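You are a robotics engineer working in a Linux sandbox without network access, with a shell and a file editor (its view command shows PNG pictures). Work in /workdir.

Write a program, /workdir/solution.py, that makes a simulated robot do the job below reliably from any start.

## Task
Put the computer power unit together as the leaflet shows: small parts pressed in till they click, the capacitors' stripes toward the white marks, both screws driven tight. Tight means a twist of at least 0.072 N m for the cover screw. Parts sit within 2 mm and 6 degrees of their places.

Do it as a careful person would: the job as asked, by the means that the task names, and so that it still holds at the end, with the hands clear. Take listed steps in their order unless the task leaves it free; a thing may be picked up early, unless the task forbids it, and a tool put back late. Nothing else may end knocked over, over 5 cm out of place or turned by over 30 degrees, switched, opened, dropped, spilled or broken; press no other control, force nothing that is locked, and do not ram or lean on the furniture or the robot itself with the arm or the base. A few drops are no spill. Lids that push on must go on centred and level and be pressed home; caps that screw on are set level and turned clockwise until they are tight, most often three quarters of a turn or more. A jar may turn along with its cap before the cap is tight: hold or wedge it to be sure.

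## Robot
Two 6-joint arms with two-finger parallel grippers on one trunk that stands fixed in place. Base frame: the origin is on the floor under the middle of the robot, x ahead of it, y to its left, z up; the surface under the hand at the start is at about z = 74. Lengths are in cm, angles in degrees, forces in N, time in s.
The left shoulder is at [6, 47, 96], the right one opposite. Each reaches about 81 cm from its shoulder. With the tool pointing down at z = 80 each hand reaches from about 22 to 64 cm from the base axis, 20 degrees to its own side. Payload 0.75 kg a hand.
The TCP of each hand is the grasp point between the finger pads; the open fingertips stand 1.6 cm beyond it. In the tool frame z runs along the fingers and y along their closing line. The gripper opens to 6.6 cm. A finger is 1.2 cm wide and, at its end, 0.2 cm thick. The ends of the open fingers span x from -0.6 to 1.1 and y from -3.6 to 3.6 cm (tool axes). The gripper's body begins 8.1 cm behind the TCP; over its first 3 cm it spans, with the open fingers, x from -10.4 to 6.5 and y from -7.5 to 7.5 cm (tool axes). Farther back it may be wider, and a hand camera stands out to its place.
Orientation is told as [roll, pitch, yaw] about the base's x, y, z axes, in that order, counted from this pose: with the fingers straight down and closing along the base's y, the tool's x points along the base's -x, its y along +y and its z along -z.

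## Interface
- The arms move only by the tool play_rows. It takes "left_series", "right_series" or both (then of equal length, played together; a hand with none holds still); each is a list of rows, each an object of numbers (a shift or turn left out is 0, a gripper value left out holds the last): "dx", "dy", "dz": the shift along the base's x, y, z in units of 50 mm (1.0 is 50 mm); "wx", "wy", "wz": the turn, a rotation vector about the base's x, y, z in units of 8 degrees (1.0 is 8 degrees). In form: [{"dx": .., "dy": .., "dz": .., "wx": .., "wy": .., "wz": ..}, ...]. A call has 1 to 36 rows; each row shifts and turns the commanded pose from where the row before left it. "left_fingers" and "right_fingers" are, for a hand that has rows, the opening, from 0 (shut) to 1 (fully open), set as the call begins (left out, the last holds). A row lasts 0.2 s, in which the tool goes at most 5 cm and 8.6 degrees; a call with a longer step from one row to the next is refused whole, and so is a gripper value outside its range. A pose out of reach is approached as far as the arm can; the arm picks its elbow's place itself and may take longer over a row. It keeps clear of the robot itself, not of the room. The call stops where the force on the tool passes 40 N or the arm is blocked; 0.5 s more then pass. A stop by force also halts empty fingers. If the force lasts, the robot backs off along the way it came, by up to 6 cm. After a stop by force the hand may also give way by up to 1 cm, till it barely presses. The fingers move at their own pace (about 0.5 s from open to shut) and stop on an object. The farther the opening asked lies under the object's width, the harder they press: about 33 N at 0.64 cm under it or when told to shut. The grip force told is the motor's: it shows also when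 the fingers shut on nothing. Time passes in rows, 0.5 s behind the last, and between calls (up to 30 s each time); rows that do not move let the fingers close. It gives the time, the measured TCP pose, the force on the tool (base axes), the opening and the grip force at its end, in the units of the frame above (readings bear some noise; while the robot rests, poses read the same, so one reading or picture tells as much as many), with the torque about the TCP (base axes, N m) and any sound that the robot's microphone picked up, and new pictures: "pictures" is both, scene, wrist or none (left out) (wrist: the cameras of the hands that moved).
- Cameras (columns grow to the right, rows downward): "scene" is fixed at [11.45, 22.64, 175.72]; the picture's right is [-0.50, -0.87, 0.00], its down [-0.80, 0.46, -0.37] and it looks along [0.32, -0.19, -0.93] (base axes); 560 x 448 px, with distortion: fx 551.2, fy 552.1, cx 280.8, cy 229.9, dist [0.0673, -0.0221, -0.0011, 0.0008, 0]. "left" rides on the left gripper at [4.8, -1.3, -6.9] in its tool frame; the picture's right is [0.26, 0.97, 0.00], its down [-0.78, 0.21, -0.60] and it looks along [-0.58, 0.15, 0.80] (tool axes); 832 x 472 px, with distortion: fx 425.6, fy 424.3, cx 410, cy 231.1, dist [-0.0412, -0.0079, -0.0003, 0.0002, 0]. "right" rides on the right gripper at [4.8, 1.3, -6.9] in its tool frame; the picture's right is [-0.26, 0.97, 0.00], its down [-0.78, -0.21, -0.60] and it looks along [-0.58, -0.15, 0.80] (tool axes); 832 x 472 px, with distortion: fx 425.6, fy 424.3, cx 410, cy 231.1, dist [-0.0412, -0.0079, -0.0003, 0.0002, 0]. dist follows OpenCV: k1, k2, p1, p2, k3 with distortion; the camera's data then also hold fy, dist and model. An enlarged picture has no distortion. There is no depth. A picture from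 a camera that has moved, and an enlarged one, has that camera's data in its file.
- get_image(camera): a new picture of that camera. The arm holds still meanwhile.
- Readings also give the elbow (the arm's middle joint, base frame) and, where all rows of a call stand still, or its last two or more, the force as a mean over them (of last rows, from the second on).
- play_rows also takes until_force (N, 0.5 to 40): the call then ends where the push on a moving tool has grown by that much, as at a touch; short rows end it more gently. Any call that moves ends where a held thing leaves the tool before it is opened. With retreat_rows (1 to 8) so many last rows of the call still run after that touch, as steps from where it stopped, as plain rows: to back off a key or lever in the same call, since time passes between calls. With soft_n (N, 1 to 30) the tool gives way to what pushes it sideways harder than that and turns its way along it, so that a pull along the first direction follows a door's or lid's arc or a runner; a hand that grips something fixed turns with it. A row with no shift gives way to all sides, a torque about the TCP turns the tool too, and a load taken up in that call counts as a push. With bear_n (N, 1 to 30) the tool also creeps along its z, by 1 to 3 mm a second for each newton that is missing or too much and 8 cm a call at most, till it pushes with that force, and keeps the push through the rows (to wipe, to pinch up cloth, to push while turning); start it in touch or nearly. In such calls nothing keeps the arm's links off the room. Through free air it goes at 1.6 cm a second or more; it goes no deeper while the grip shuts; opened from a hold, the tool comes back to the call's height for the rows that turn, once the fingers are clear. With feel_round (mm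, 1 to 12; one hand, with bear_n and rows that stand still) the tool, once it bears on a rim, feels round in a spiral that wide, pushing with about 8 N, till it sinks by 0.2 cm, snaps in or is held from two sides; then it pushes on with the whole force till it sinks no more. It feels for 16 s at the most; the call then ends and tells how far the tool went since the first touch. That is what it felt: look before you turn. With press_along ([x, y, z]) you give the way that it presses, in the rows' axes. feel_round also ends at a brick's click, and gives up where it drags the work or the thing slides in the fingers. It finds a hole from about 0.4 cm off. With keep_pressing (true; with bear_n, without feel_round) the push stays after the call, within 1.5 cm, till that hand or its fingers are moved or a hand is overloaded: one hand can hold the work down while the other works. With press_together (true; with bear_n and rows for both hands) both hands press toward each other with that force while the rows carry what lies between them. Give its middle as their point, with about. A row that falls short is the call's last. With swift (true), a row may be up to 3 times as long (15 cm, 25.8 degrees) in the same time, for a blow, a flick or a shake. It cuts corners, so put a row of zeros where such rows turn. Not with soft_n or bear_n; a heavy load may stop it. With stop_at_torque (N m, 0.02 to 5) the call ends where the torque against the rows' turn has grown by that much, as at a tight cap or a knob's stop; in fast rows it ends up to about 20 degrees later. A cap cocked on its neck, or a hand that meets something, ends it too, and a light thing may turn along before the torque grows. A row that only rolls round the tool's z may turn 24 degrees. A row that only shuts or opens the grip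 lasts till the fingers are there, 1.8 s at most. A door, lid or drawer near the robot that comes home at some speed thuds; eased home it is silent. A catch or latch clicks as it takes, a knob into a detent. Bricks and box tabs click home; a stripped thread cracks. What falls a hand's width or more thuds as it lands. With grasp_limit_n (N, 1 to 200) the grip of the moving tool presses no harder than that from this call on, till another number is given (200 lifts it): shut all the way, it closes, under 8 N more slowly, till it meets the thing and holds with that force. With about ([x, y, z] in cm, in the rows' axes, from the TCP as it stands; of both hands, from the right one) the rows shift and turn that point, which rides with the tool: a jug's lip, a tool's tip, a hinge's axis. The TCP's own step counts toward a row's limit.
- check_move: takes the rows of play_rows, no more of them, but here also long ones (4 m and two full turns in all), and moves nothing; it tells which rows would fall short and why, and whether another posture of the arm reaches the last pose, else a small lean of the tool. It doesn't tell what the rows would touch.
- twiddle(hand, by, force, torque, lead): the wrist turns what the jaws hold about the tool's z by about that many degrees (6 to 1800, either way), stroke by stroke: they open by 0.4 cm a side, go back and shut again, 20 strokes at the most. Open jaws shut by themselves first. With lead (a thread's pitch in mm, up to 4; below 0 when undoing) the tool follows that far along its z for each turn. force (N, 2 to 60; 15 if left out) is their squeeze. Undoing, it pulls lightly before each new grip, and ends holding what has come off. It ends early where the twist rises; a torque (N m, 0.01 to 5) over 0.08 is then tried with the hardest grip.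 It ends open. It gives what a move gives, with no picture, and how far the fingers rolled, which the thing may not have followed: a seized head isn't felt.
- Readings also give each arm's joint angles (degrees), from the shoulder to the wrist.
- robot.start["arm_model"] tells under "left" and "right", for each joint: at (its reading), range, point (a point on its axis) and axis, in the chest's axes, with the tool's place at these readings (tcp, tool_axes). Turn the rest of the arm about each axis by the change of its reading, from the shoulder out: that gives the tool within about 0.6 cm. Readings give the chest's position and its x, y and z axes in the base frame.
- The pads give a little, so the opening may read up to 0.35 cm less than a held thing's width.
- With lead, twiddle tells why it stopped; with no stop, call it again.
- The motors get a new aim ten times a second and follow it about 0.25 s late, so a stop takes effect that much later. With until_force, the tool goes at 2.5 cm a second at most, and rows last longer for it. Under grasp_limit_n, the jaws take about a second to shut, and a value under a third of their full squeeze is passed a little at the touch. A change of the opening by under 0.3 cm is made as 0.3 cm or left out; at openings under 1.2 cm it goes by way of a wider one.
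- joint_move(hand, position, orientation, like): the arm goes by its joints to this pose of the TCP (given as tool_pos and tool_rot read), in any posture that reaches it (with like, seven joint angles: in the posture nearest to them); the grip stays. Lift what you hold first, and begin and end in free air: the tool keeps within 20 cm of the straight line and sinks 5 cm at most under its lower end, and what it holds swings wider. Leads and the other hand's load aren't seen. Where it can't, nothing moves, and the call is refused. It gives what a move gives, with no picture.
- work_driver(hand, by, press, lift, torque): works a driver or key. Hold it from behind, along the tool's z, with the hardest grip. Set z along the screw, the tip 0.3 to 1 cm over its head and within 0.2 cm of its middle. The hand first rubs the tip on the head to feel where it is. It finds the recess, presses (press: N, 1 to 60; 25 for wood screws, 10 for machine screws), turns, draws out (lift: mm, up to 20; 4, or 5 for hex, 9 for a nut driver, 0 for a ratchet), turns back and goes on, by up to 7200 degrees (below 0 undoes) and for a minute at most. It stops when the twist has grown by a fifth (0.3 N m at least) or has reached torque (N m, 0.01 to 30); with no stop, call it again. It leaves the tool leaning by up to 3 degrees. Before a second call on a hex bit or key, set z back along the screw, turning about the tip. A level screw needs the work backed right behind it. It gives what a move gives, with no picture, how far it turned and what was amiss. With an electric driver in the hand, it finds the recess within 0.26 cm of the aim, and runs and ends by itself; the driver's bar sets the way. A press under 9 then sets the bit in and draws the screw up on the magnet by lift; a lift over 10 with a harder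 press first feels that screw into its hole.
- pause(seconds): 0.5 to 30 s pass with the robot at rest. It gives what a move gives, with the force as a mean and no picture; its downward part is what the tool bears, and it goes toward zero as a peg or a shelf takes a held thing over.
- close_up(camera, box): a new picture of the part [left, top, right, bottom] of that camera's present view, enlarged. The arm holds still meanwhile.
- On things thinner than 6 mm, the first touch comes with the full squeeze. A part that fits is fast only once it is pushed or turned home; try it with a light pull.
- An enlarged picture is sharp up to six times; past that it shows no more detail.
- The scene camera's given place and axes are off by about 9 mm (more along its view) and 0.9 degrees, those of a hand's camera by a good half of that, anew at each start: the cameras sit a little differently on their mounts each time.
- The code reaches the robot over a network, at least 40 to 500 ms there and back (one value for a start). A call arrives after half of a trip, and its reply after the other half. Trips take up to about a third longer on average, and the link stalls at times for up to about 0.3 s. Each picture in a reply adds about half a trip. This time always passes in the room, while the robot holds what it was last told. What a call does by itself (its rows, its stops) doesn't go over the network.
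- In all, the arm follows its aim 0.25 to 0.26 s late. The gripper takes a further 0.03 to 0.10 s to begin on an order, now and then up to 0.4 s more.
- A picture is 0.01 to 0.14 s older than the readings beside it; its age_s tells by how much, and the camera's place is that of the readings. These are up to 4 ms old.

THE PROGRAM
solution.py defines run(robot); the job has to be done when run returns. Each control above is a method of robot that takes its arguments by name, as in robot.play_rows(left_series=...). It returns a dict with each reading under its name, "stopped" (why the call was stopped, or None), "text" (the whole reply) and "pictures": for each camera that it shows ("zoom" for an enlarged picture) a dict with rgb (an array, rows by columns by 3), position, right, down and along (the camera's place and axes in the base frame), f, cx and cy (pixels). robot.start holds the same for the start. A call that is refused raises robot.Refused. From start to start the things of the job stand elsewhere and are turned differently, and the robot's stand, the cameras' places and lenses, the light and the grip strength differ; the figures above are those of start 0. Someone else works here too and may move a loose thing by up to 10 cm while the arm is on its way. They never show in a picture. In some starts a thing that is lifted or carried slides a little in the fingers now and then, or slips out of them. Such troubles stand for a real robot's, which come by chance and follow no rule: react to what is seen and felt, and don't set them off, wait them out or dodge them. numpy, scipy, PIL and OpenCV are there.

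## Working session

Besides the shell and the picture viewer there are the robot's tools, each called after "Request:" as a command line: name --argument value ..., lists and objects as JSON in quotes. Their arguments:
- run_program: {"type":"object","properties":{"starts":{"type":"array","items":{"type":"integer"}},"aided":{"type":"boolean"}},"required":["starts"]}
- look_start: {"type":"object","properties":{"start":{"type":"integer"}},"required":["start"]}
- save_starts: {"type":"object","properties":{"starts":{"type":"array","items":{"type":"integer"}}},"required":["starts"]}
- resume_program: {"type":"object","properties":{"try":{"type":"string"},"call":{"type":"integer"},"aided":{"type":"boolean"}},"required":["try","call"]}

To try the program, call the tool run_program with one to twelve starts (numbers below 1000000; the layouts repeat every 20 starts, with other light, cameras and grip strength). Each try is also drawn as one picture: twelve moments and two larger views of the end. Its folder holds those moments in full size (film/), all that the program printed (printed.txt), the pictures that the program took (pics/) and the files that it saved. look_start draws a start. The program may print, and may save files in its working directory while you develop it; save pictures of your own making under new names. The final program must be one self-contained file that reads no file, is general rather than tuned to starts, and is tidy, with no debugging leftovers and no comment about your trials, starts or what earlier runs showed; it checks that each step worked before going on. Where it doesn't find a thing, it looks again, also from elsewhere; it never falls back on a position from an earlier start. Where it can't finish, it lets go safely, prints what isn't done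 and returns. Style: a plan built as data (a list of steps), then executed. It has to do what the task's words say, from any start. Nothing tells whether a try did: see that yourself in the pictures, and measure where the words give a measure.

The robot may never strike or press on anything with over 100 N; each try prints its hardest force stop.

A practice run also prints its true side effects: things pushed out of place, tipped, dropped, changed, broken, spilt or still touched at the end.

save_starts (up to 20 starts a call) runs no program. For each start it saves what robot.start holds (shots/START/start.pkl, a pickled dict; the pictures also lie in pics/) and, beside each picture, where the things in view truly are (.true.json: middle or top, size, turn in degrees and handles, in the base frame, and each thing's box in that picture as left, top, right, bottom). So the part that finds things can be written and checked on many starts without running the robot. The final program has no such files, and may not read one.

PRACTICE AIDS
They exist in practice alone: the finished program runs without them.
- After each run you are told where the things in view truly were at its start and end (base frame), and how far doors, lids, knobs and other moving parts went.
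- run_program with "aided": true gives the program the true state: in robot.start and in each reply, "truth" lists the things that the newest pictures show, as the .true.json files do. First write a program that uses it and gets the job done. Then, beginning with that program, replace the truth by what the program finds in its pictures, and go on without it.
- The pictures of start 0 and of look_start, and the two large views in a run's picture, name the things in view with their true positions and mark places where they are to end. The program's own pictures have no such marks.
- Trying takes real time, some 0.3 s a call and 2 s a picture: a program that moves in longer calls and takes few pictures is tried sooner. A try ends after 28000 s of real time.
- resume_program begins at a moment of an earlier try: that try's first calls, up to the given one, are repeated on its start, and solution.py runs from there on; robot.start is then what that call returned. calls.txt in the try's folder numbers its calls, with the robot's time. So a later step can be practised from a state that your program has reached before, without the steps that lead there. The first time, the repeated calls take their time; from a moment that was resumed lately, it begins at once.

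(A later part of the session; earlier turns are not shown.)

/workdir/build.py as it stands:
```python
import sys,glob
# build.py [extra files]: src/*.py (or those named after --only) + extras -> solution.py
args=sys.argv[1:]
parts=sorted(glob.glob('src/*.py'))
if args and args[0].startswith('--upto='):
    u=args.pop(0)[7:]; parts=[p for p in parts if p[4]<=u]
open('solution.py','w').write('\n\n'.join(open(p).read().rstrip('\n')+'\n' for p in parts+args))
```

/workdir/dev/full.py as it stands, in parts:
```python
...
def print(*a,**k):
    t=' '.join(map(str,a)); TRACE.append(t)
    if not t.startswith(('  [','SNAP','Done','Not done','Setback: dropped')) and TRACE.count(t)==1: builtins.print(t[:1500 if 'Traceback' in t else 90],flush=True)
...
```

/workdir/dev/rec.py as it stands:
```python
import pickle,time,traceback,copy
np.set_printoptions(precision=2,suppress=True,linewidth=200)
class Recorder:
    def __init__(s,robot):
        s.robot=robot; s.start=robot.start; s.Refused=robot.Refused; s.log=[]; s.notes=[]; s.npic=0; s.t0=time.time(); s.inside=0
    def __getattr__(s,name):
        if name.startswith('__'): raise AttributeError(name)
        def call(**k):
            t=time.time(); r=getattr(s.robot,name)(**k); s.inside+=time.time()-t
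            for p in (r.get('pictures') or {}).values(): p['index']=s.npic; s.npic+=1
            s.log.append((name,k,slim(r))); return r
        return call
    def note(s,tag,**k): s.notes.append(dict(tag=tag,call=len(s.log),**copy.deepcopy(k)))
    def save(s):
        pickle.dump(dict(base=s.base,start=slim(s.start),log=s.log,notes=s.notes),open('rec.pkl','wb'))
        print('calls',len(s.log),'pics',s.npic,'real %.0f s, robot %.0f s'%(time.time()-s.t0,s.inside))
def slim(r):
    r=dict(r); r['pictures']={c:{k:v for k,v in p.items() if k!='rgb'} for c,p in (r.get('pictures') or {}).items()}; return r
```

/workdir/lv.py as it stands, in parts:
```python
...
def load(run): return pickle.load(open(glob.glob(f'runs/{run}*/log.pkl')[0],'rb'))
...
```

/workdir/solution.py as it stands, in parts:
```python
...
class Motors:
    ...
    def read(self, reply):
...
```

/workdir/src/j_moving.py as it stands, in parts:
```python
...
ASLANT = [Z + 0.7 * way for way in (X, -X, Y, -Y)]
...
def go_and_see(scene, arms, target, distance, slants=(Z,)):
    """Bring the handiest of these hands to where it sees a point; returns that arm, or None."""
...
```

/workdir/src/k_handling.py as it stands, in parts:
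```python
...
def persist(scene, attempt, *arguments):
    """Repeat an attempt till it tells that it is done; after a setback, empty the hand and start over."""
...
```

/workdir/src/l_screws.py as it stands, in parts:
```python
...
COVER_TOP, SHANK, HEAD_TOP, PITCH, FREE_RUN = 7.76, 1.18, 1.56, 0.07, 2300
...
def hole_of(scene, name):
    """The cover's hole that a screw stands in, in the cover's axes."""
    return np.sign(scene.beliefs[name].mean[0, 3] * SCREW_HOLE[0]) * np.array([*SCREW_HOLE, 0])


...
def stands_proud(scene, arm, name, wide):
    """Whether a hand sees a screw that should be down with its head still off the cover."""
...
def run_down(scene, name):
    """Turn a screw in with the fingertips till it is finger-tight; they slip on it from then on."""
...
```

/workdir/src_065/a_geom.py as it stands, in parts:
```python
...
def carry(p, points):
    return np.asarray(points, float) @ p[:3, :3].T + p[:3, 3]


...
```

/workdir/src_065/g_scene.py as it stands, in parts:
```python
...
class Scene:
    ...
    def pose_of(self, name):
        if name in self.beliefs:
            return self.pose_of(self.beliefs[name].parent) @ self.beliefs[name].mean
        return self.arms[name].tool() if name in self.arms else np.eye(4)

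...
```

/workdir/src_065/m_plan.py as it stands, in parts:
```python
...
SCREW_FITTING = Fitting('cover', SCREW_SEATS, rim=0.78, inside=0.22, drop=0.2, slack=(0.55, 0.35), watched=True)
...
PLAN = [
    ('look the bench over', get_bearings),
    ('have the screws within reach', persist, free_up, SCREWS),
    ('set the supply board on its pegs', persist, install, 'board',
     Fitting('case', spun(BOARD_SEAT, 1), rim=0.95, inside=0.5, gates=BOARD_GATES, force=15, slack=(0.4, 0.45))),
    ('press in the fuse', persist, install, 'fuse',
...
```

```bash
cd /workdir; sed -n '918,1135p' runs/065_start138/trace.txt | grep -v 'trim left\|lower left' | cut -c1-170 | head -130
```

```text
  [1898 t4267] travel right (-5.40 -23.88 18.44|22 -151 -14) q [26 33 71 16 99 11] cpu 0.2
  [1899 t4267] look rw reg 0.87/296 pic 486
  [1900 t4267] look rz reg 0.91/67 screw 2 0.61/44 (-6.70 -21.23 0.45|72 -31 -38) pic 487
  [1903 t4288] PLAN screw 2 right lean 8>8 w0.9 final False to (5.92 -21.49 0.22|77 9 13) cpu 19
  [1904 t4294] travel right (-5.94 -21.59 5.49|66 -160 4) q [37 35 90 -3 63 -5] cpu 0.1
  [1906 t4294] look rwz reg 0.85/147 screw 2 0.65/58 (-6.70 -21.25 0.44|72 -30 -38) pic 489
  [1909 t4299] look rz reg 0.67/52 screw 2 0.66/32 (-6.66 -21.29 0.45|71 -31 -39) pic 490
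  [1914 t4308] look rz reg 0.00/0 screw 2 0.86/61 (-6.76 -21.25 3.05|71 -31 -38) ray [ 0.38  0.19 -0.9 ] pic 491
  [1914 t4308] picked screw 2 opening 0.77 True slide [ 0.    0.14  0.02  0.13 -0.12 -0.01]
  [1916 t4317] travel right (6.29 -22.04 4.23|139 -108 9) q [ 31  51  61  -9  70 -69] cpu 0.2
  [1918 t4317] look rwz reg 0.86/91 screw 2 0.86/79 (5.01 -21.14 2.72|77 9 13) ray [ 0.02  0.45 -0.89] pic 493
  [1925 t4328] look rwz reg 0.85/218 screw 2 0.85/54 (4.65 -21.57 0.39|75 9 13) pic 495
  [1927 t4331] travel right (4.15 -23.32 18.65|144 -83 30) q [ 38  36  64 -25  84 -77] cpu 0.1
  [1928 t4331] look rw reg 0.82/359 pic 496
  [1929 t4331] look rz reg 0.00/0 screw 2 0.84/44 (4.61 -21.54 0.25|75 9 12) pic 497
  [1932 t4334] PLAN screw 2 right lean 45>31 w0.9 final True to (5.81 -6.49 7.95|0 0 120) cpu 0
  [1933 t4338] travel right (6.21 -23.01 5.59|-115 89 47) q [  13   50   72   47   69 -113] cpu 0.1
  [1935 t4338] look rwz reg 0.78/453 screw 2 0.81/58 (4.68 -21.50 0.16|77 9 12) pic 499
  [1937 t4342] look rz reg 0.84/149 screw 2 0.84/36 (4.68 -21.50 0.15|77 9 13) pic 500
  [1942 t4350] look rz reg 0.75/52 screw 2 0.88/49 (4.75 -21.41 2.94|77 9 13) ray [-0.12  0.94 -0.31] pic 501
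  [1942 t4350] picked screw 2 opening 0.77 True slide [ 0.01  0.15  0.09 -0.36 -0.    0.01]
  [1943 t4357] travel right (4.74 -7.39 13.07|-161 -42 -44) q [  44   38   73  -13   40 -156] cpu 0.1
  [1945 t4357] look rwz reg 0.74/832 screw 2 0.88/25 (4.71 -6.72 10.81|1 1 119) ray [ 0.01  0.15 -0.99] pic 503
  [1948 t4365] look lw reg 0.77/765 pic 504
  [1948 t4365] HELPER 1 way [-0.89  0.13  0.43] dist 38 y [ 0.5  -0.87  0.  ] cpu 1
  [1950 t4365] look rz+ reg 0.79/714 screw 2 0.89/25 (4.59 -6.71 10.72|1 1 119) ray [ 0.01  0.15 -0.99] pic 506
  [1953 t4369] look rz+ reg 0.78/673 screw 2 0.88/20 (4.73 -6.49 9.21|-0 -1 120) ray [ 0.03  0.16 -0.99] pic 508
  [1961 t4381] touch left [-0.08 -0.01 -0.34 -0.    0.23 -0.12] F [-0.2 -1.   1.2]
  [1963 t4381] look rz+ reg 0.79/587 screw 2 0.88/11 (4.69 -6.45 8.04|0 -0 120) ray [ 0.03  0.16 -0.99] pic 510
  [1970 t4389] look rz+ reg 0.79/633 screw 2 0.73/20 (4.63 -6.46 9.11|-0 -2 119) ray [ 0.03  0.16 -0.99] pic 512
  [1980 t4403] touch left [-0.02  0.01 -0.37 -0.79  0.72  0.69] F [-4.1 -4.7  1.5]
  [1982 t4403] look rz+ reg 0.78/570 screw 2 0.87/12 (4.66 -6.46 8.06|-0 -1 119) ray [ 0.02  0.16 -0.99] pic 514
  [1987 t4408] look rz+ reg 0.80/593 screw 2 0.77/20 (4.69 -6.28 9.04|-1 -2 120) ray [ 0.01  0.14 -0.99] pic 516
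  [2002 t4430] touch left [-0.08 -0.2  -0.94  0.45 -0.55 -0.39] F [-6.1 -5.5  1.9]
  [2004 t4430] look rz+ reg 0.80/527 screw 2 0.84/19 (4.72 -6.22 8.66|0 0 120) ray [-0.02  0.12 -0.99] pic 518
  [2009 t4435] look rz+ reg 0.79/588 screw 2 0.77/20 (4.64 -6.62 9.22|0 -0 119) ray [-0.02  0.12 -0.99] pic 520
  [2024 t4456] touch left [ 0.03  0.13 -0.38 -0.02 -0.38  0.56] F [-3.5 -4.4  1.5]
  [2026 t4456] look rz+ reg 0.79/529 screw 2 0.84/13 (4.60 -6.58 8.11|1 0 119) ray [-0.02  0.12 -0.99] pic 522
  [2031 t4461] look rz+ reg 0.79/500 screw 2 0.79/20 (4.39 -6.50 8.79|1 1 119) ray [-0.02  0.12 -0.99] pic 524
  [2047 t4484] touch left [-0.13 -0.16 -1.    0.56  0.06 -0.69] F [3.9 2.8 2.4]
  [2049 t4484] look rz+ reg 0.81/561 screw 2 0.80/20 (4.75 -6.31 8.71|0 2 120) ray [-0.    0.11 -0.99] pic 526
  [2054 t4489] look rz+ reg 0.79/642 screw 2 0.71/19 (4.84 -6.61 9.10|-1 0 119) ray [ 0.01  0.12 -0.99] pic 528
  [2061 t4500] touch left [-0.15 -0.05 -0.92  0.21 -0.29  0.11] F [-10.1  -8.4   2.1]
  [2063 t4500] look rz+ reg 0.80/593 screw 2 0.83/20 (4.77 -6.43 8.63|1 1 120) ray [ 0.    0.13 -0.99] pic 530
  [2067 t4503] look rz+ reg 0.81/603 screw 2 0.71/20 (4.78 -6.16 9.10|-0 0 119) ray [ 0.03  0.14 -0.99] pic 532
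  [2079 t4520] touch left [-0.   -0.43 -0.95  0.82 -0.13 -0.54] F [-2.2 -2.   1.9]
  [2081 t4520] look rz+ reg 0.82/557 screw 2 0.79/18 (4.65 -6.01 8.67|-1 0 120) ray [ 0.02  0.13 -0.99] pic 534
  [2087 t4526] look rz+ reg 0.78/670 screw 2 0.71/21 (4.71 -6.75 9.07|-2 -1 120) ray [ 0.03  0.14 -0.99] pic 536
  [2101 t4547] touch left [-0.04  0.32 -0.94  0.58  1.3  -1.21] F [-1.5 -0.9  0.2]
  [2103 t4547] look rz+ reg 0.79/600 screw 2 0.80/20 (4.73 -6.71 8.70|-2 -1 121) ray [ 0.03  0.13 -0.99] pic 538
  [2108 t4552] look rz+ reg 0.80/555 screw 2 0.75/19 (4.63 -6.13 9.15|-0 -2 120) ray [ 0.    0.15 -0.99] pic 540
  [2122 t4572] touch left [ 0.18 -0.32 -0.46 -0.03  0.91  1.26] F [-7.3 -5.2  1.2]
  [2124 t4572] look rz+ reg 0.81/467 screw 2 0.75/13 (4.52 -6.12 8.13|-1 -1 118) ray [ 0.    0.12 -0.99] pic 542
  [2130 t4580] look rwz+ reg 0.77/981 screw 2 0.65/49 (4.71 -6.40 7.74|-1 -0 120) pic 545
  [2130 t4580] sits_right True (-4.71 6.36 7.01|0 0 -60)
  [2133 t4595] travel right (5.73 -6.59 12.81|-113 114 25) q [ 35  53  43  20  71 -57] cpu 0.2
  [2133 t4595] turned 0
  [2135 t4595] look rwz reg 0.80/931 pic 547
  [2143 t4616] turned 105
  [2144 t4616] look rz reg 0.82/527 pic 548
  [2149 t4624] PLAY right True: heard: thud
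  [2151 t4627] turned 105
  [2152 t4627] look rz reg 0.81/533 pic 549
  [2158 t4636] turned 105
  [2159 t4636] look rz reg 0.81/514 pic 550
  [2166 t4647] turned 105
  [2167 t4647] look rz reg 0.80/515 pic 551
  [2173 t4657] turned 105
  [2174 t4657] look rz reg 0.81/516 pic 552
  [2180 t4672] turned 105
  [2181 t4672] look rz reg 0.85/475 pic 553
  [2190 t4687] FORGET screw 2
Setback: the fingers get no grip on the screw 2.
  [2192 t4692] travel right (5.39 -7.87 19.33|-176 2 -38) q [  47   45   46  -20   73 -127] cpu 0.1
  [2194 t4692] look rwz reg 0.83/1474 pic 555
  [2197 t4697] travel right (6.20 -11.78 18.12|-156 56 -7) q [  36   42   51    3   72 -103] cpu 0.1
  [2199 t4697] look rwz reg 0.82/1550 pic 557
  [2199 t4697] fallen screw 2 True (7.70 -12.70 -0.07|51 -96 -134) up [-0.52  0.83  0.21] cpu 11
  [2201 t4711] travel right (6.41 -14.41 18.07|169 -31 36) q [  43   41   55  -23   74 -110] cpu 0.1
  [2202 t4711] look rw reg 0.81/377 pic 558
  [2203 t4711] look rz reg 0.86/239 screw 2 0.85/117 (6.70 -12.76 -0.05|53 -97 -134) pic 559
  [2206 t4715] FETCH screw 2 right (6.99 -11.47 1.84|-129 110 17) w0.9 span 1.2
  [2208 t4720] travel right (7.25 -11.29 5.47|-129 110 16) q [ 33  61  40  12  73 -67] cpu 0.1
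  [2210 t4720] look rwz reg 0.83/830 screw 2 0.78/128 (6.66 -12.64 0.08|52 -98 -134) pic 561
  [2213 t4724] look rz reg 0.78/249 screw 2 0.82/68 (6.67 -12.60 0.09|52 -98 -135) pic 562
  [2229 t4749] look rz reg 0.80/88 screw 2 0.34/85 (6.17 -12.55 2.93|-29 98 132) ray [ 0.06  0.56 -0.83] pic 563
  [2229 t4749] picked screw 2 opening 0.79 False slide [-0.02 -0.    0.01 -6.2  22.68  5.18]
  [2233 t4757] travel right (3.55 -16.16 4.21|-153 83 15) q [ 32  51  61  11  69 -94] cpu 0.1
  [2235 t4757] look rwz reg 0.79/134 screw 2 0.30/129 (3.34 -17.37 2.28|53 -96 -135) ray [-0.13  0.48 -0.87] pic 565
  [2242 t4769] look rwz reg 0.82/111 screw 2 0.75/117 (3.52 -17.50 0.22|66 -81 -120) pic 567
  [2244 t4773] travel right (2.47 -18.69 18.52|158 -58 33) q [ 43  34  68 -26  77 -90] cpu 0.1
  [2245 t4773] look rw reg 0.84/330 pic 568
  [2246 t4773] look rz reg 0.00/0 screw 2 0.74/67 (3.61 -17.62 0.23|66 -82 -120) pic 569
  [2249 t4792] PLAN screw 2 right lean 8>8 w0.9 final False to (5.94 -21.48 0.25|77 27 -11) cpu 18
  [2250 t4795] travel right (3.28 -16.57 5.32|-168 57 11) q [  33   51   59    6   73 -110] cpu 0.1
  [2252 t4795] look rwz reg 0.86/232 screw 2 0.67/100 (3.50 -17.51 0.25|67 -83 -121) pic 571
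  [2255 t4800] look rz reg 0.82/30 screw 2 0.74/50 (3.49 -17.50 0.23|68 -83 -120) pic 572
  [2262 t4811] look rz reg 0.00/0 screw 2 0.60/89 (3.59 -17.26 3.50|69 -82 -120) ray [-0.28  0.42 -0.86] pic 573
  [2262 t4811] picked screw 2 opening 0.79 True slide [ 0.04 -0.07 -0.05 -1.24 -0.73  0.  ]
  [2264 t4823] travel right (6.21 -22.72 3.67|108 135 -8) q [ 31  51  63 -10  70 114] cpu 0.1
  [2266 t4823] look rwz reg 0.85/90 screw 2 0.58/117 (4.68 -21.43 2.30|77 27 -11) ray [-0.04 -0.51 -0.86] pic 575
  [2273 t4834] look rwz reg 0.86/111 screw 2 0.77/92 (4.99 -21.25 0.22|77 28 -10) pic 577
  [2275 t4839] travel right (8.61 -22.50 18.62|-125 -105 -27) q [ 20  34  66  21  69 116] cpu 0.1
  [2276 t4839] look rw reg 0.87/257 pic 578
  [2277 t4839] look rz reg 0.87/34 screw 2 0.80/59 (4.95 -21.23 0.23|77 28 -11) pic 579
  [2280 t4858] PLAN screw 2 right lean 45>36 w0.9 final True to (5.86 -6.44 8.04|-0 1 120) cpu 17
  [2282 t4868] travel right (6.68 -23.20 5.38|-115 90 47) q [  12   51   70   47   70 -112] cpu 0.1
  [2284 t4868] look rwz reg 0.77/467 screw 2 0.79/77 (4.94 -21.24 0.16|75 28 -10) pic 581
  [2288 t4874] look rz reg 0.83/149 screw 2 0.86/35 (4.95 -21.26 0.15|74 28 -11) pic 582
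  [2296 t4886] look rz reg 0.68/56 screw 2 0.90/50 (5.22 -21.17 3.22|74 26 -11) ray [-0.09  0.93 -0.36] pic 583
  [2296 t4886] picked screw 2 opening 0.77 True slide [-0.02  0.05 -0.08  0.67  0.43 -0.  ]
  [2298 t4898] travel right (4.95 -7.70 12.63|-139 -76 -44) q [ 38  37  77  18  34 149] cpu 0.1
  [2300 t4898] look rwz reg 0.72/765 screw 2 0.90/30 (4.47 -6.55 10.55|-1 1 120) ray [-0.02  0.18 -0.98] pic 585
  [2303 t4905] look lw reg 0.82/760 pic 586
  [2303 t4905] HELPER 1 way [-0.05  0.9   0.43] dist 38 y [ 0.84 -0.55 -0.  ] cpu 1
  [2305 t4905] look rz+ reg 0.80/1300 screw 2 0.89/29 (4.39 -6.52 10.47|-1 1 120) ray [-0.02  0.18 -0.98] pic 588
  [2309 t4910] look rz+ reg 0.80/1250 screw 2 0.89/25 (4.67 -6.43 8.89|-0 1 120) ray [-0.02  0.19 -0.98] pic 590
  [2322 t4929] touch left [-0.04 -0.1  -0.41  0.74 -0.71  0.13] F [-4.7 -3.7  1. ]
  [2324 t4929] look rz+ reg 0.79/1192 screw 2 0.90/16 (4.71 -6.37 8.10|1 1 120) ray [-0.04  0.2  -0.98] pic 592
  [2329 t4934] look rz+ reg 0.80/1286 screw 2 0.90/22 (4.75 -6.58 9.12|0 -1 120) ray [-0.02  0.21 -0.98] pic 594
  [2345 t4957] touch left [-0.06 -0.03 -0.44 -0.16  0.34 -0.47] F [3.3 2.6 2.3]
  [2347 t4957] look rz+ reg 0.80/1238 screw 2 0.91/17 (4.75 -6.43 8.13|0 -1 121) ray [-0.03  0.21 -0.98] pic 596
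  [2352 t4962] look rz+ reg 0.80/1251 screw 2 0.87/24 (4.67 -6.30 9.00|1 -1 120) ray [-0.04  0.21 -0.98] pic 598
  [2362 t4976] touch left [-0.06 -0.27 -0.88 -0.36 -0.06 -0.12] F [-1.  -0.2  2.1]
  [2364 t4976] look rz+ reg 0.80/1205 screw 2 0.89/23 (4.75 -6.18 8.58|1 -2 120) ray [-0.04  0.2  -0.98] pic 600
  [2369 t4981] look rz+ reg 0.80/1257 screw 2 0.88/22 (4.77 -6.71 9.03|1 -1 120) ray [-0.05  0.18 -0.98] pic 602
  [2382 t5000] touch left [-0.03  0.07 -0.4   0.09 -1.09  1.35] F [-4.9 -2.   3.4]
  [2384 t5000] look rz+ reg 0.80/1207 screw 2 0.89/18 (4.75 -6.50 8.11|2 -1 119) ray [-0.06  0.18 -0.98] pic 604
  [2390 t5007] look rwz+ reg 0.78/1727 screw 2 0.60/57 (4.54 -6.99 7.85|0 -2 120) pic 607
  [2393 t5022] travel right (0.04 -8.54 18.22|-1 167 22) q [42 33 68  3 61 42] cpu 0.2
```

```bash
cd /workdir; awk 'length>120{print FILENAME": "FNR}' src/*.py; python3 dev/mk.py 065_start129 m484:7 7
```

```text
resume at call 484
```

Request:
resume_program --try "065_start129" --call 484

```text
start 129: the program ran to its end; ended at 1012 s after 55 calls; force stops 0; side effects: none; picture: runs/066_start129/film.png
truly, at the start (base frame, cm): supply board middle [53.5, 17.6, 78.6], turned -90.0 degrees; case fan middle [51.4, 34.7, 79.2], turned -159.0 degrees; supply cover middle [54.4, -25.4, 79.8], turned -90.0 degrees; ceramic fuse middle [36.0, 17.5, 76.3], turned -90.0 degrees; copper choke middle [43.3, 29.9, 75.8], turned 142.0 degrees; control card middle [36.0, 27.0, 77.8], turned -90.0 degrees; capacitor middle [34.0, 34.7, 76.3], turned 161.0 degrees; capacitor middle [44.3, 21.7, 76.3], turned -12.0 degrees; cover screw middle [41.6, -27.1, 75.5], turned -56.0 degrees; cover screw middle [34.8, -3.8, 75.5], turned -161.0 degrees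; cross screwdriver middle [38.8, -30.9, 85.4], turned -115.0 degrees; steel supply case middle [48.5, 0.4, 79.3], turned -90.0 degrees; brown work board middle [47.5, 0.5, 78.3], turned -90.0 degrees
truly, at the end (base frame, cm): supply board middle [48.4, 1.2, 78.3], turned -90.0 degrees; case fan middle [51.4, 34.7, 79.2], turned -159.0 degrees; supply cover middle [54.4, -25.4, 79.8], turned -90.0 degrees; ceramic fuse middle [43.1, 2.6, 77.4], turned -90.0 degrees; copper choke middle [47.8, 4.2, 78.1], turned 90.0 degrees; control card middle [45.0, 0.3, 78.8], turned -90.0 degrees; capacitor middle [52.7, 3.9, 78.3], turned -87.0 degrees; capacitor middle [52.7, 0.4, 78.3], turned -89.0 degrees; cross screwdriver middle [38.8, -30.9, 85.4], turned -115.0 degrees
calls 55 pics 12 real 77 s, robot 71 s
```

```bash
cd /workdir; cut -c1-170 runs/066_start129/trace.txt | grep -v 'trim left'; cat > dev/x21.py <<'E'
def experiment(S):
    carry_out_steps=[PLAN[10]]
    t,f,*a=PLAN[10]; f(S,*a); print('Done',t)
    persist(S,install,'screw 1',SCREW_FITTING)
    def confirm():
        arm=go_and_see(S,S.arms.values(),carry(S.pose_of('cover'),hole_of(S,'screw 1')+COVER_TOP*Z),20,ASLANT)
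        print('  [ PROUD',stands_proud(S,arm,'screw 1',True))
    confirm()
    run_down(S,'screw 1')
    confirm()
E
python3 dev/mk.py 065_start138 m758:10 10 dev/x21.py
```

```text
  [486 t921] travel left (-11.06 31.58 21.86|-163 24 -39) q [  40  -11  124  -31   53 -144] cpu 0.1
  [487 t921] look lw reg 0.85/378 pic 0
  [488 t921] look lz reg 0.86/619 capacitor 2 0.86/156 (-11.33 32.81 0.16|1 1 80) pic 1
  [490 t925] travel left (-11.38 31.83 12.64|-164 24 -38) q [  40   -1  134  -42   36 -129] cpu 0.1
  [492 t925] look lwz reg 0.85/1101 capacitor 2 0.84/239 (-11.33 32.81 0.19|0 1 80) pic 3
  [492 t925] examined capacitor 2 (-10.41 32.82 0.17|0 1 80)
  [495 t929] PLAN capacitor 2 left lean 30>31 w2.1 final True to (5.25 3.33 1.28|-0 -1 -0) cpu 0
  [496 t935] travel left (-10.25 31.95 7.78|-105 -114 -27) q [ 38  26 105 -25  72 -39] cpu 0.1
  [498 t935] look lwz reg 0.82/738 capacitor 2 0.85/221 (-11.28 32.83 0.20|0 0 80) pic 5
  [500 t939] look lz reg 0.83/440 capacitor 2 0.85/129 (-11.28 32.84 0.18|0 0 80) pic 6
  [508 t953] look lz reg 0.87/291 capacitor 2 0.77/204 (-11.51 32.99 2.98|1 1 80) ray [ 0.12  0.04 -0.99] pic 7
  [508 t953] picked capacitor 2 opening 2.05 True slide [-0.05 -0.01  0.02 -0.19 -0.04 -0.43]
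  [510 t961] travel left (4.43 3.15 8.08|-169 -22 -46) q [  53   61   39  -32   70 -108] cpu 0.3
  [512 t961] look lwz reg 0.73/1750 capacitor 2 0.83/219 (4.46 3.26 3.63|-1 -1 1) ray [ 0.08 -0.13 -0.99] pic 9
  [515 t967] look lz reg 0.69/963 capacitor 2 0.83/117 (4.21 3.17 1.97|-1 0 -0) ray [ 0.06 -0.13 -0.99] pic 10
  [530 t992] touch left [-0.05 -0.05 -0.24  0.78 -0.01 -1.76] F [ 6.6 -9.4  0. ]
  [531 t992] look lz reg 0.74/842 capacitor 2 0.84/105 (4.39 3.35 1.23|-1 -1 2) ray [ 0.07 -0.13 -0.99] pic 11
  [534 t997] PLAY left True: heard: snap
  [535 t998] pressed None clicked 1
SNAP s7 call 537
Done: press in the second capacitor.
calls 55 pics 12 real 77 s, robot 71 s
resume at call 758
```

```bash
cd /workdir; export OMP_NUM_THREADS=1 OPENBLAS_NUM_THREADS=1; cat dev/same.py; cat > /tmp/rp.py <<'E'
"""replay RUN from snapshot with the current traced build, up to a call"""
import sys,pickle,glob
run,snapname,last=sys.argv[1],sys.argv[2],int(sys.argv[3])
d=sorted(glob.glob(f'/workdir/runs/{run}*'))[0]
G={'__name__':'x'}; exec(compile(open('/workdir/solution.py').read(),'sol','exec'),G)
import cv2,numpy as np
R=pickle.load(open(d+'/rec.pkl','rb'))
files=[f for f in sorted(glob.glob(d+'/pics/*.png'),key=lambda f:int(f.split('/')[-1].split('_')[0])) if not f.split('/')[-1].startswith('000')]
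files=files[len(files)-sum(len(r['pictures']) for n,k,r in R['log']):]
snap=[n for n in R['notes'] if n['tag']=='snap' and n['name']==snapname][-1]
class Stop(BaseException): pass
class Player:
    Refused=Exception; base=0
    def __init__(s): s.i=snap['call']; s.start=[r for c,k,r in R['log'][:s.i] if 'left_tool_pos' in r][-1]
    @property
    def log(s): return R['log'][:s.i]
    def note(s,tag,**k): pass
    def __getattr__(s,name):
        def call(**k):
            if s.i>=last: raise Stop
            n,kk,r=R['log'][s.i]; s.i+=1
            if n!=name: print('DIVERGED at',s.i,n,name); raise Stop
            return dict(r,pictures={c:dict(p,rgb=np.ascontiguousarray(cv2.imread(files[p['index']])[:,:,::-1])) for c,p in r['pictures'].items()})
        return call
P=Player(); G['instrument'](P); G['trace'](P); S=G['restore'](P,snap['state'])
try: G['carry_out'](S,G['PLAN'][int(snapname[1:])+1:])
except Stop: pass
print('\n'.join(t[:170] for t in G['TRACE'][-9:]))
E
python3 dev/mk.py; (python3 /tmp/rp.py 065_start133 s11 1270 > /tmp/o1.txt 2>&1 &) ; python3 /tmp/rp.py 065_start138 s9 771; sleep 60; cat /tmp/o1.txt
```

```text
"""same.py RUN FIRST LAST : replays plan steps of a run offline with the present solution.py, comparing the calls."""
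import sys,pickle,glob,json
run,first,last=sys.argv[1],int(sys.argv[2]),int(sys.argv[3])
d=sorted(glob.glob(f'/workdir/runs/{run}*'))[0]
G={'__name__':'x'}; exec(compile(open('/workdir/solution.py').read(),'sol','exec'),G)
exec(open('/workdir/dev/rec.py').read(),G); exec(open('/workdir/dev/hooks.py').read(),G)
import cv2,numpy as np
R=pickle.load(open(d+'/rec.pkl','rb'))
files=[f for f in sorted(glob.glob(d+'/pics/*.png'),key=lambda f:int(f.split('/')[-1].split('_')[0])) if not f.split('/')[-1].startswith('000')]
files=files[len(files)-sum(len(r['pictures']) for n,k,r in R['log']):]
snap=([n for n in R['notes'] if n['tag']=='snap' and n['name']=='s%d'%(first-1)] or [None])[-1]
def flat(x):
    if isinstance(x,dict): return [v for k in sorted(x) for v in flat(x[k])]
    if isinstance(x,(list,tuple)): return [v for y in x for v in flat(y)]
    return [] if isinstance(x,str) else [float(x)]
class Stop(BaseException): pass
class Player:
    Refused=Exception; base=0; log=[]; worst=0
    def __init__(s):
        s.i=snap['call'] if snap else 0
        s.start=[r for c,k,r in R['log'][:s.i] if 'left_tool_pos' in r][-1] if snap else dict(R['start'],pictures={c:dict(p,rgb=np.zeros((472,832,3),np.uint8)) for c,p in R['start']['pictures'].items()})
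    def __getattr__(s,name):
        def call(**k):
            n,kk,r=R['log'][s.i]; s.i+=1; a,b=flat(k),flat(kk)
            if n!=name or len(a)!=len(b): print('DIVERGED at',s.i,n,name); raise Stop
            s.worst=max([s.worst,*np.abs(np.subtract(a,b))])
            return dict(r,pictures={c:dict(p,rgb=np.ascontiguousarray(cv2.imread(files[p['index']])[:,:,::-1])) for c,p in r['pictures'].items()})
        return call
P=Player(); S=G['restore'](P,snap['state']) if snap else G['Scene'](P)
try:
    for t,f,*a in G['PLAN'][first:last+1]: f(S,*a); print(t,P.i,'worst',P.worst,flush=True)
except Stop: pass
Setback: the cover has slipped.
DIVERGED at 769 get_image play_rows
  [754 t1263] PLAY right False: stopped in row 20 (right hand): the held thing left the tool; the commanded pose is now the measured one
  [757 t1268] trim left [ 0.07 -0.06 -0.09  0.08 -0.37 -0.34]
Setback: the cover has slipped.
  [758 t1269] FORGET cover
  [760 t1273] travel right (-0.94 -5.42 34.07|-104 -115 -48) q [ 39  25  57  23  68 122] cpu 0.1
  [762 t1273] look rwz reg 0.33/2141 pic 218
  [764 t1279] travel right (-12.99 -2.60 29.90|-1 167 22) q [59 22 63 -3 76 60] cpu 0.1
  [766 t1279] look rwz reg 0.34/2667 pic 220
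  [766 t1279] fallen cover True (0.96 0.12 0.69|0 0 -180) up [-0. -0.  1.] cpu 6
DIVERGED at 1267 play_rows check_move
  [1256 t2469] lower left [ 0.08  0.03 -0.07  0.26 -0.43  0.49] F [-2.5 -3.8  3.3]
  [1260 t2485] turned 2300
  [1261 t2485] look rz reg 0.67/520 pic 289
  [1261 t2485] turned 2300
  [1264 t2493] travel right (5.54 -8.57 27.51|170 -30 35) q [  55   32   53  -22   88 -101] cpu 0.1
  [1264 t2493] turned 2300
  [1266 t2493] look rwz reg 0.78/1412 screw 2 0.58/27 (4.80 -6.54 7.36|-0 2 -179) pic 291
  [1266 t2493] turned 2300
Done: set the second screw in its hole and run it down.
```

```bash
cd /workdir; rm -rf src_067; cp -r src src_067; python3 build.py; wc solution.py; python3 -m pyflakes solution.py 2>&1 | head; head -30 solution.py; grep -n 'print(\|open(\|pickle\|truth\|start [0-9]' solution.py; python3 - <<'E'
import ast,re,builtins,symtable
src=open('/workdir/solution.py').read(); G={}; exec(compile(src,'s','exec'),G)
def walk(t):
    for s in t.get_symbols():
        if s.is_global() and s.is_referenced() and s.get_name() not in G and not hasattr(builtins,s.get_name()): print('undefined',s.get_name(),t.get_name())
    for c in t.get_children(): walk(c)
walk(symtable.symtable(src,'s','exec'))
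for n in G:
    if not n.startswith('__') and len(re.findall(r'\b%s\b'%n,src))<2: print('unused',n)
for n in re.findall(r'    def (\w+)',src):
    if not n.startswith('__') and len(re.findall(r'\b%s\b'%n,src))<2: print('unused method',n)
E
tail -qn1 runs/065_start*/printed.txt
```

```text
  3089  18845 154899 solution.py
python3.13: No module named pyflakes
import contextlib
import itertools
import math
from collections import namedtuple

import cv2
import numpy as np
from scipy.spatial import ConvexHull
from scipy.spatial.transform import Rotation

# ---------------------------------------------------------------- geometry
# Lengths are in cm and angles in degrees; a pose is a 4 x 4 matrix.

X, Y, Z = np.eye(3)


def turn(vector):
    """Rotation matrix of a rotation vector."""
    return cv2.Rodrigues(np.radians(np.asarray(vector, float)))[0]


def turn_vector(matrix):
    return Rotation.from_matrix(matrix[:3, :3]).as_rotvec(degrees=True)


def pose(position=(0, 0, 0), rotation=None):
    result = np.eye(4)
    result[:3, 3] = position
    if rotation is not None:
        result[:3, :3] = rotation
2620:            print(f'Setback: {trouble}.')
3073:            print(f'Trouble in clearing the hands: {trouble}.')
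3081:            print(f'Could not {title}: {trouble}.')
3082:            print('Not done:', '; '.join(step[0] for step in steps[number:]) + '.')
3084:        print(f'Done: {title}.')
undefined paint top
undefined points top
undefined grade top
undefined name top
undefined solids top
undefined k top
undefined solid top
undefined angle top
undefined yaw top
undefined lean top
undefined roll top
undefined way top
undefined sign top
undefined seat top
calls 1109 pics 349 real 2692 s, robot 1972 s
calls 1468 pics 327 real 4233 s, robot 3566 s
calls 1311 pics 292 real 3890 s, robot 3327 s
calls 1804 pics 430 real 4731 s, robot 3957 s
calls 1990 pics 402 real 5848 s, robot 5079 s
calls 1721 pics 414 real 4918 s, robot 4084 s
calls 1588 pics 347 real 4357 s, robot 3743 s
calls 1377 pics 319 real 4440 s, robot 3724 s
calls 1823 pics 395 real 4729 s, robot 4021 s
calls 2948 pics 709 real 6782 s, robot 5646 s
calls 1508 pics 330 real 4297 s, robot 3602 s
calls 1663 pics 506 real 3516 s, robot 2555 s
```

```bash
cd /workdir; python3 - <<'E'
p='src/a_geom.py'; s=open(p).read()
doc='''"""Puts the computer power unit together as its leaflet shows.

Models of the parts are fitted to the pictures of the hand cameras, which keeps track of where the parts and
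the hands truly are. PLAN, at the end of the file, lists the steps; each is checked, and tried again after a setback.
"""
'''
open(p,'w').write(doc+s)
E
python3 build.py; awk 'length>120' solution.py; python3 -c "exec(open('solution.py').read()); print(len(PLAN))"; rm -rf src_067; cp -r src src_067; cp solution.py dev/plain_067.py; md5sum solution.py
```

```text
16
640edb7a3c1eb3b70ad335e8bb74489e  solution.py
```

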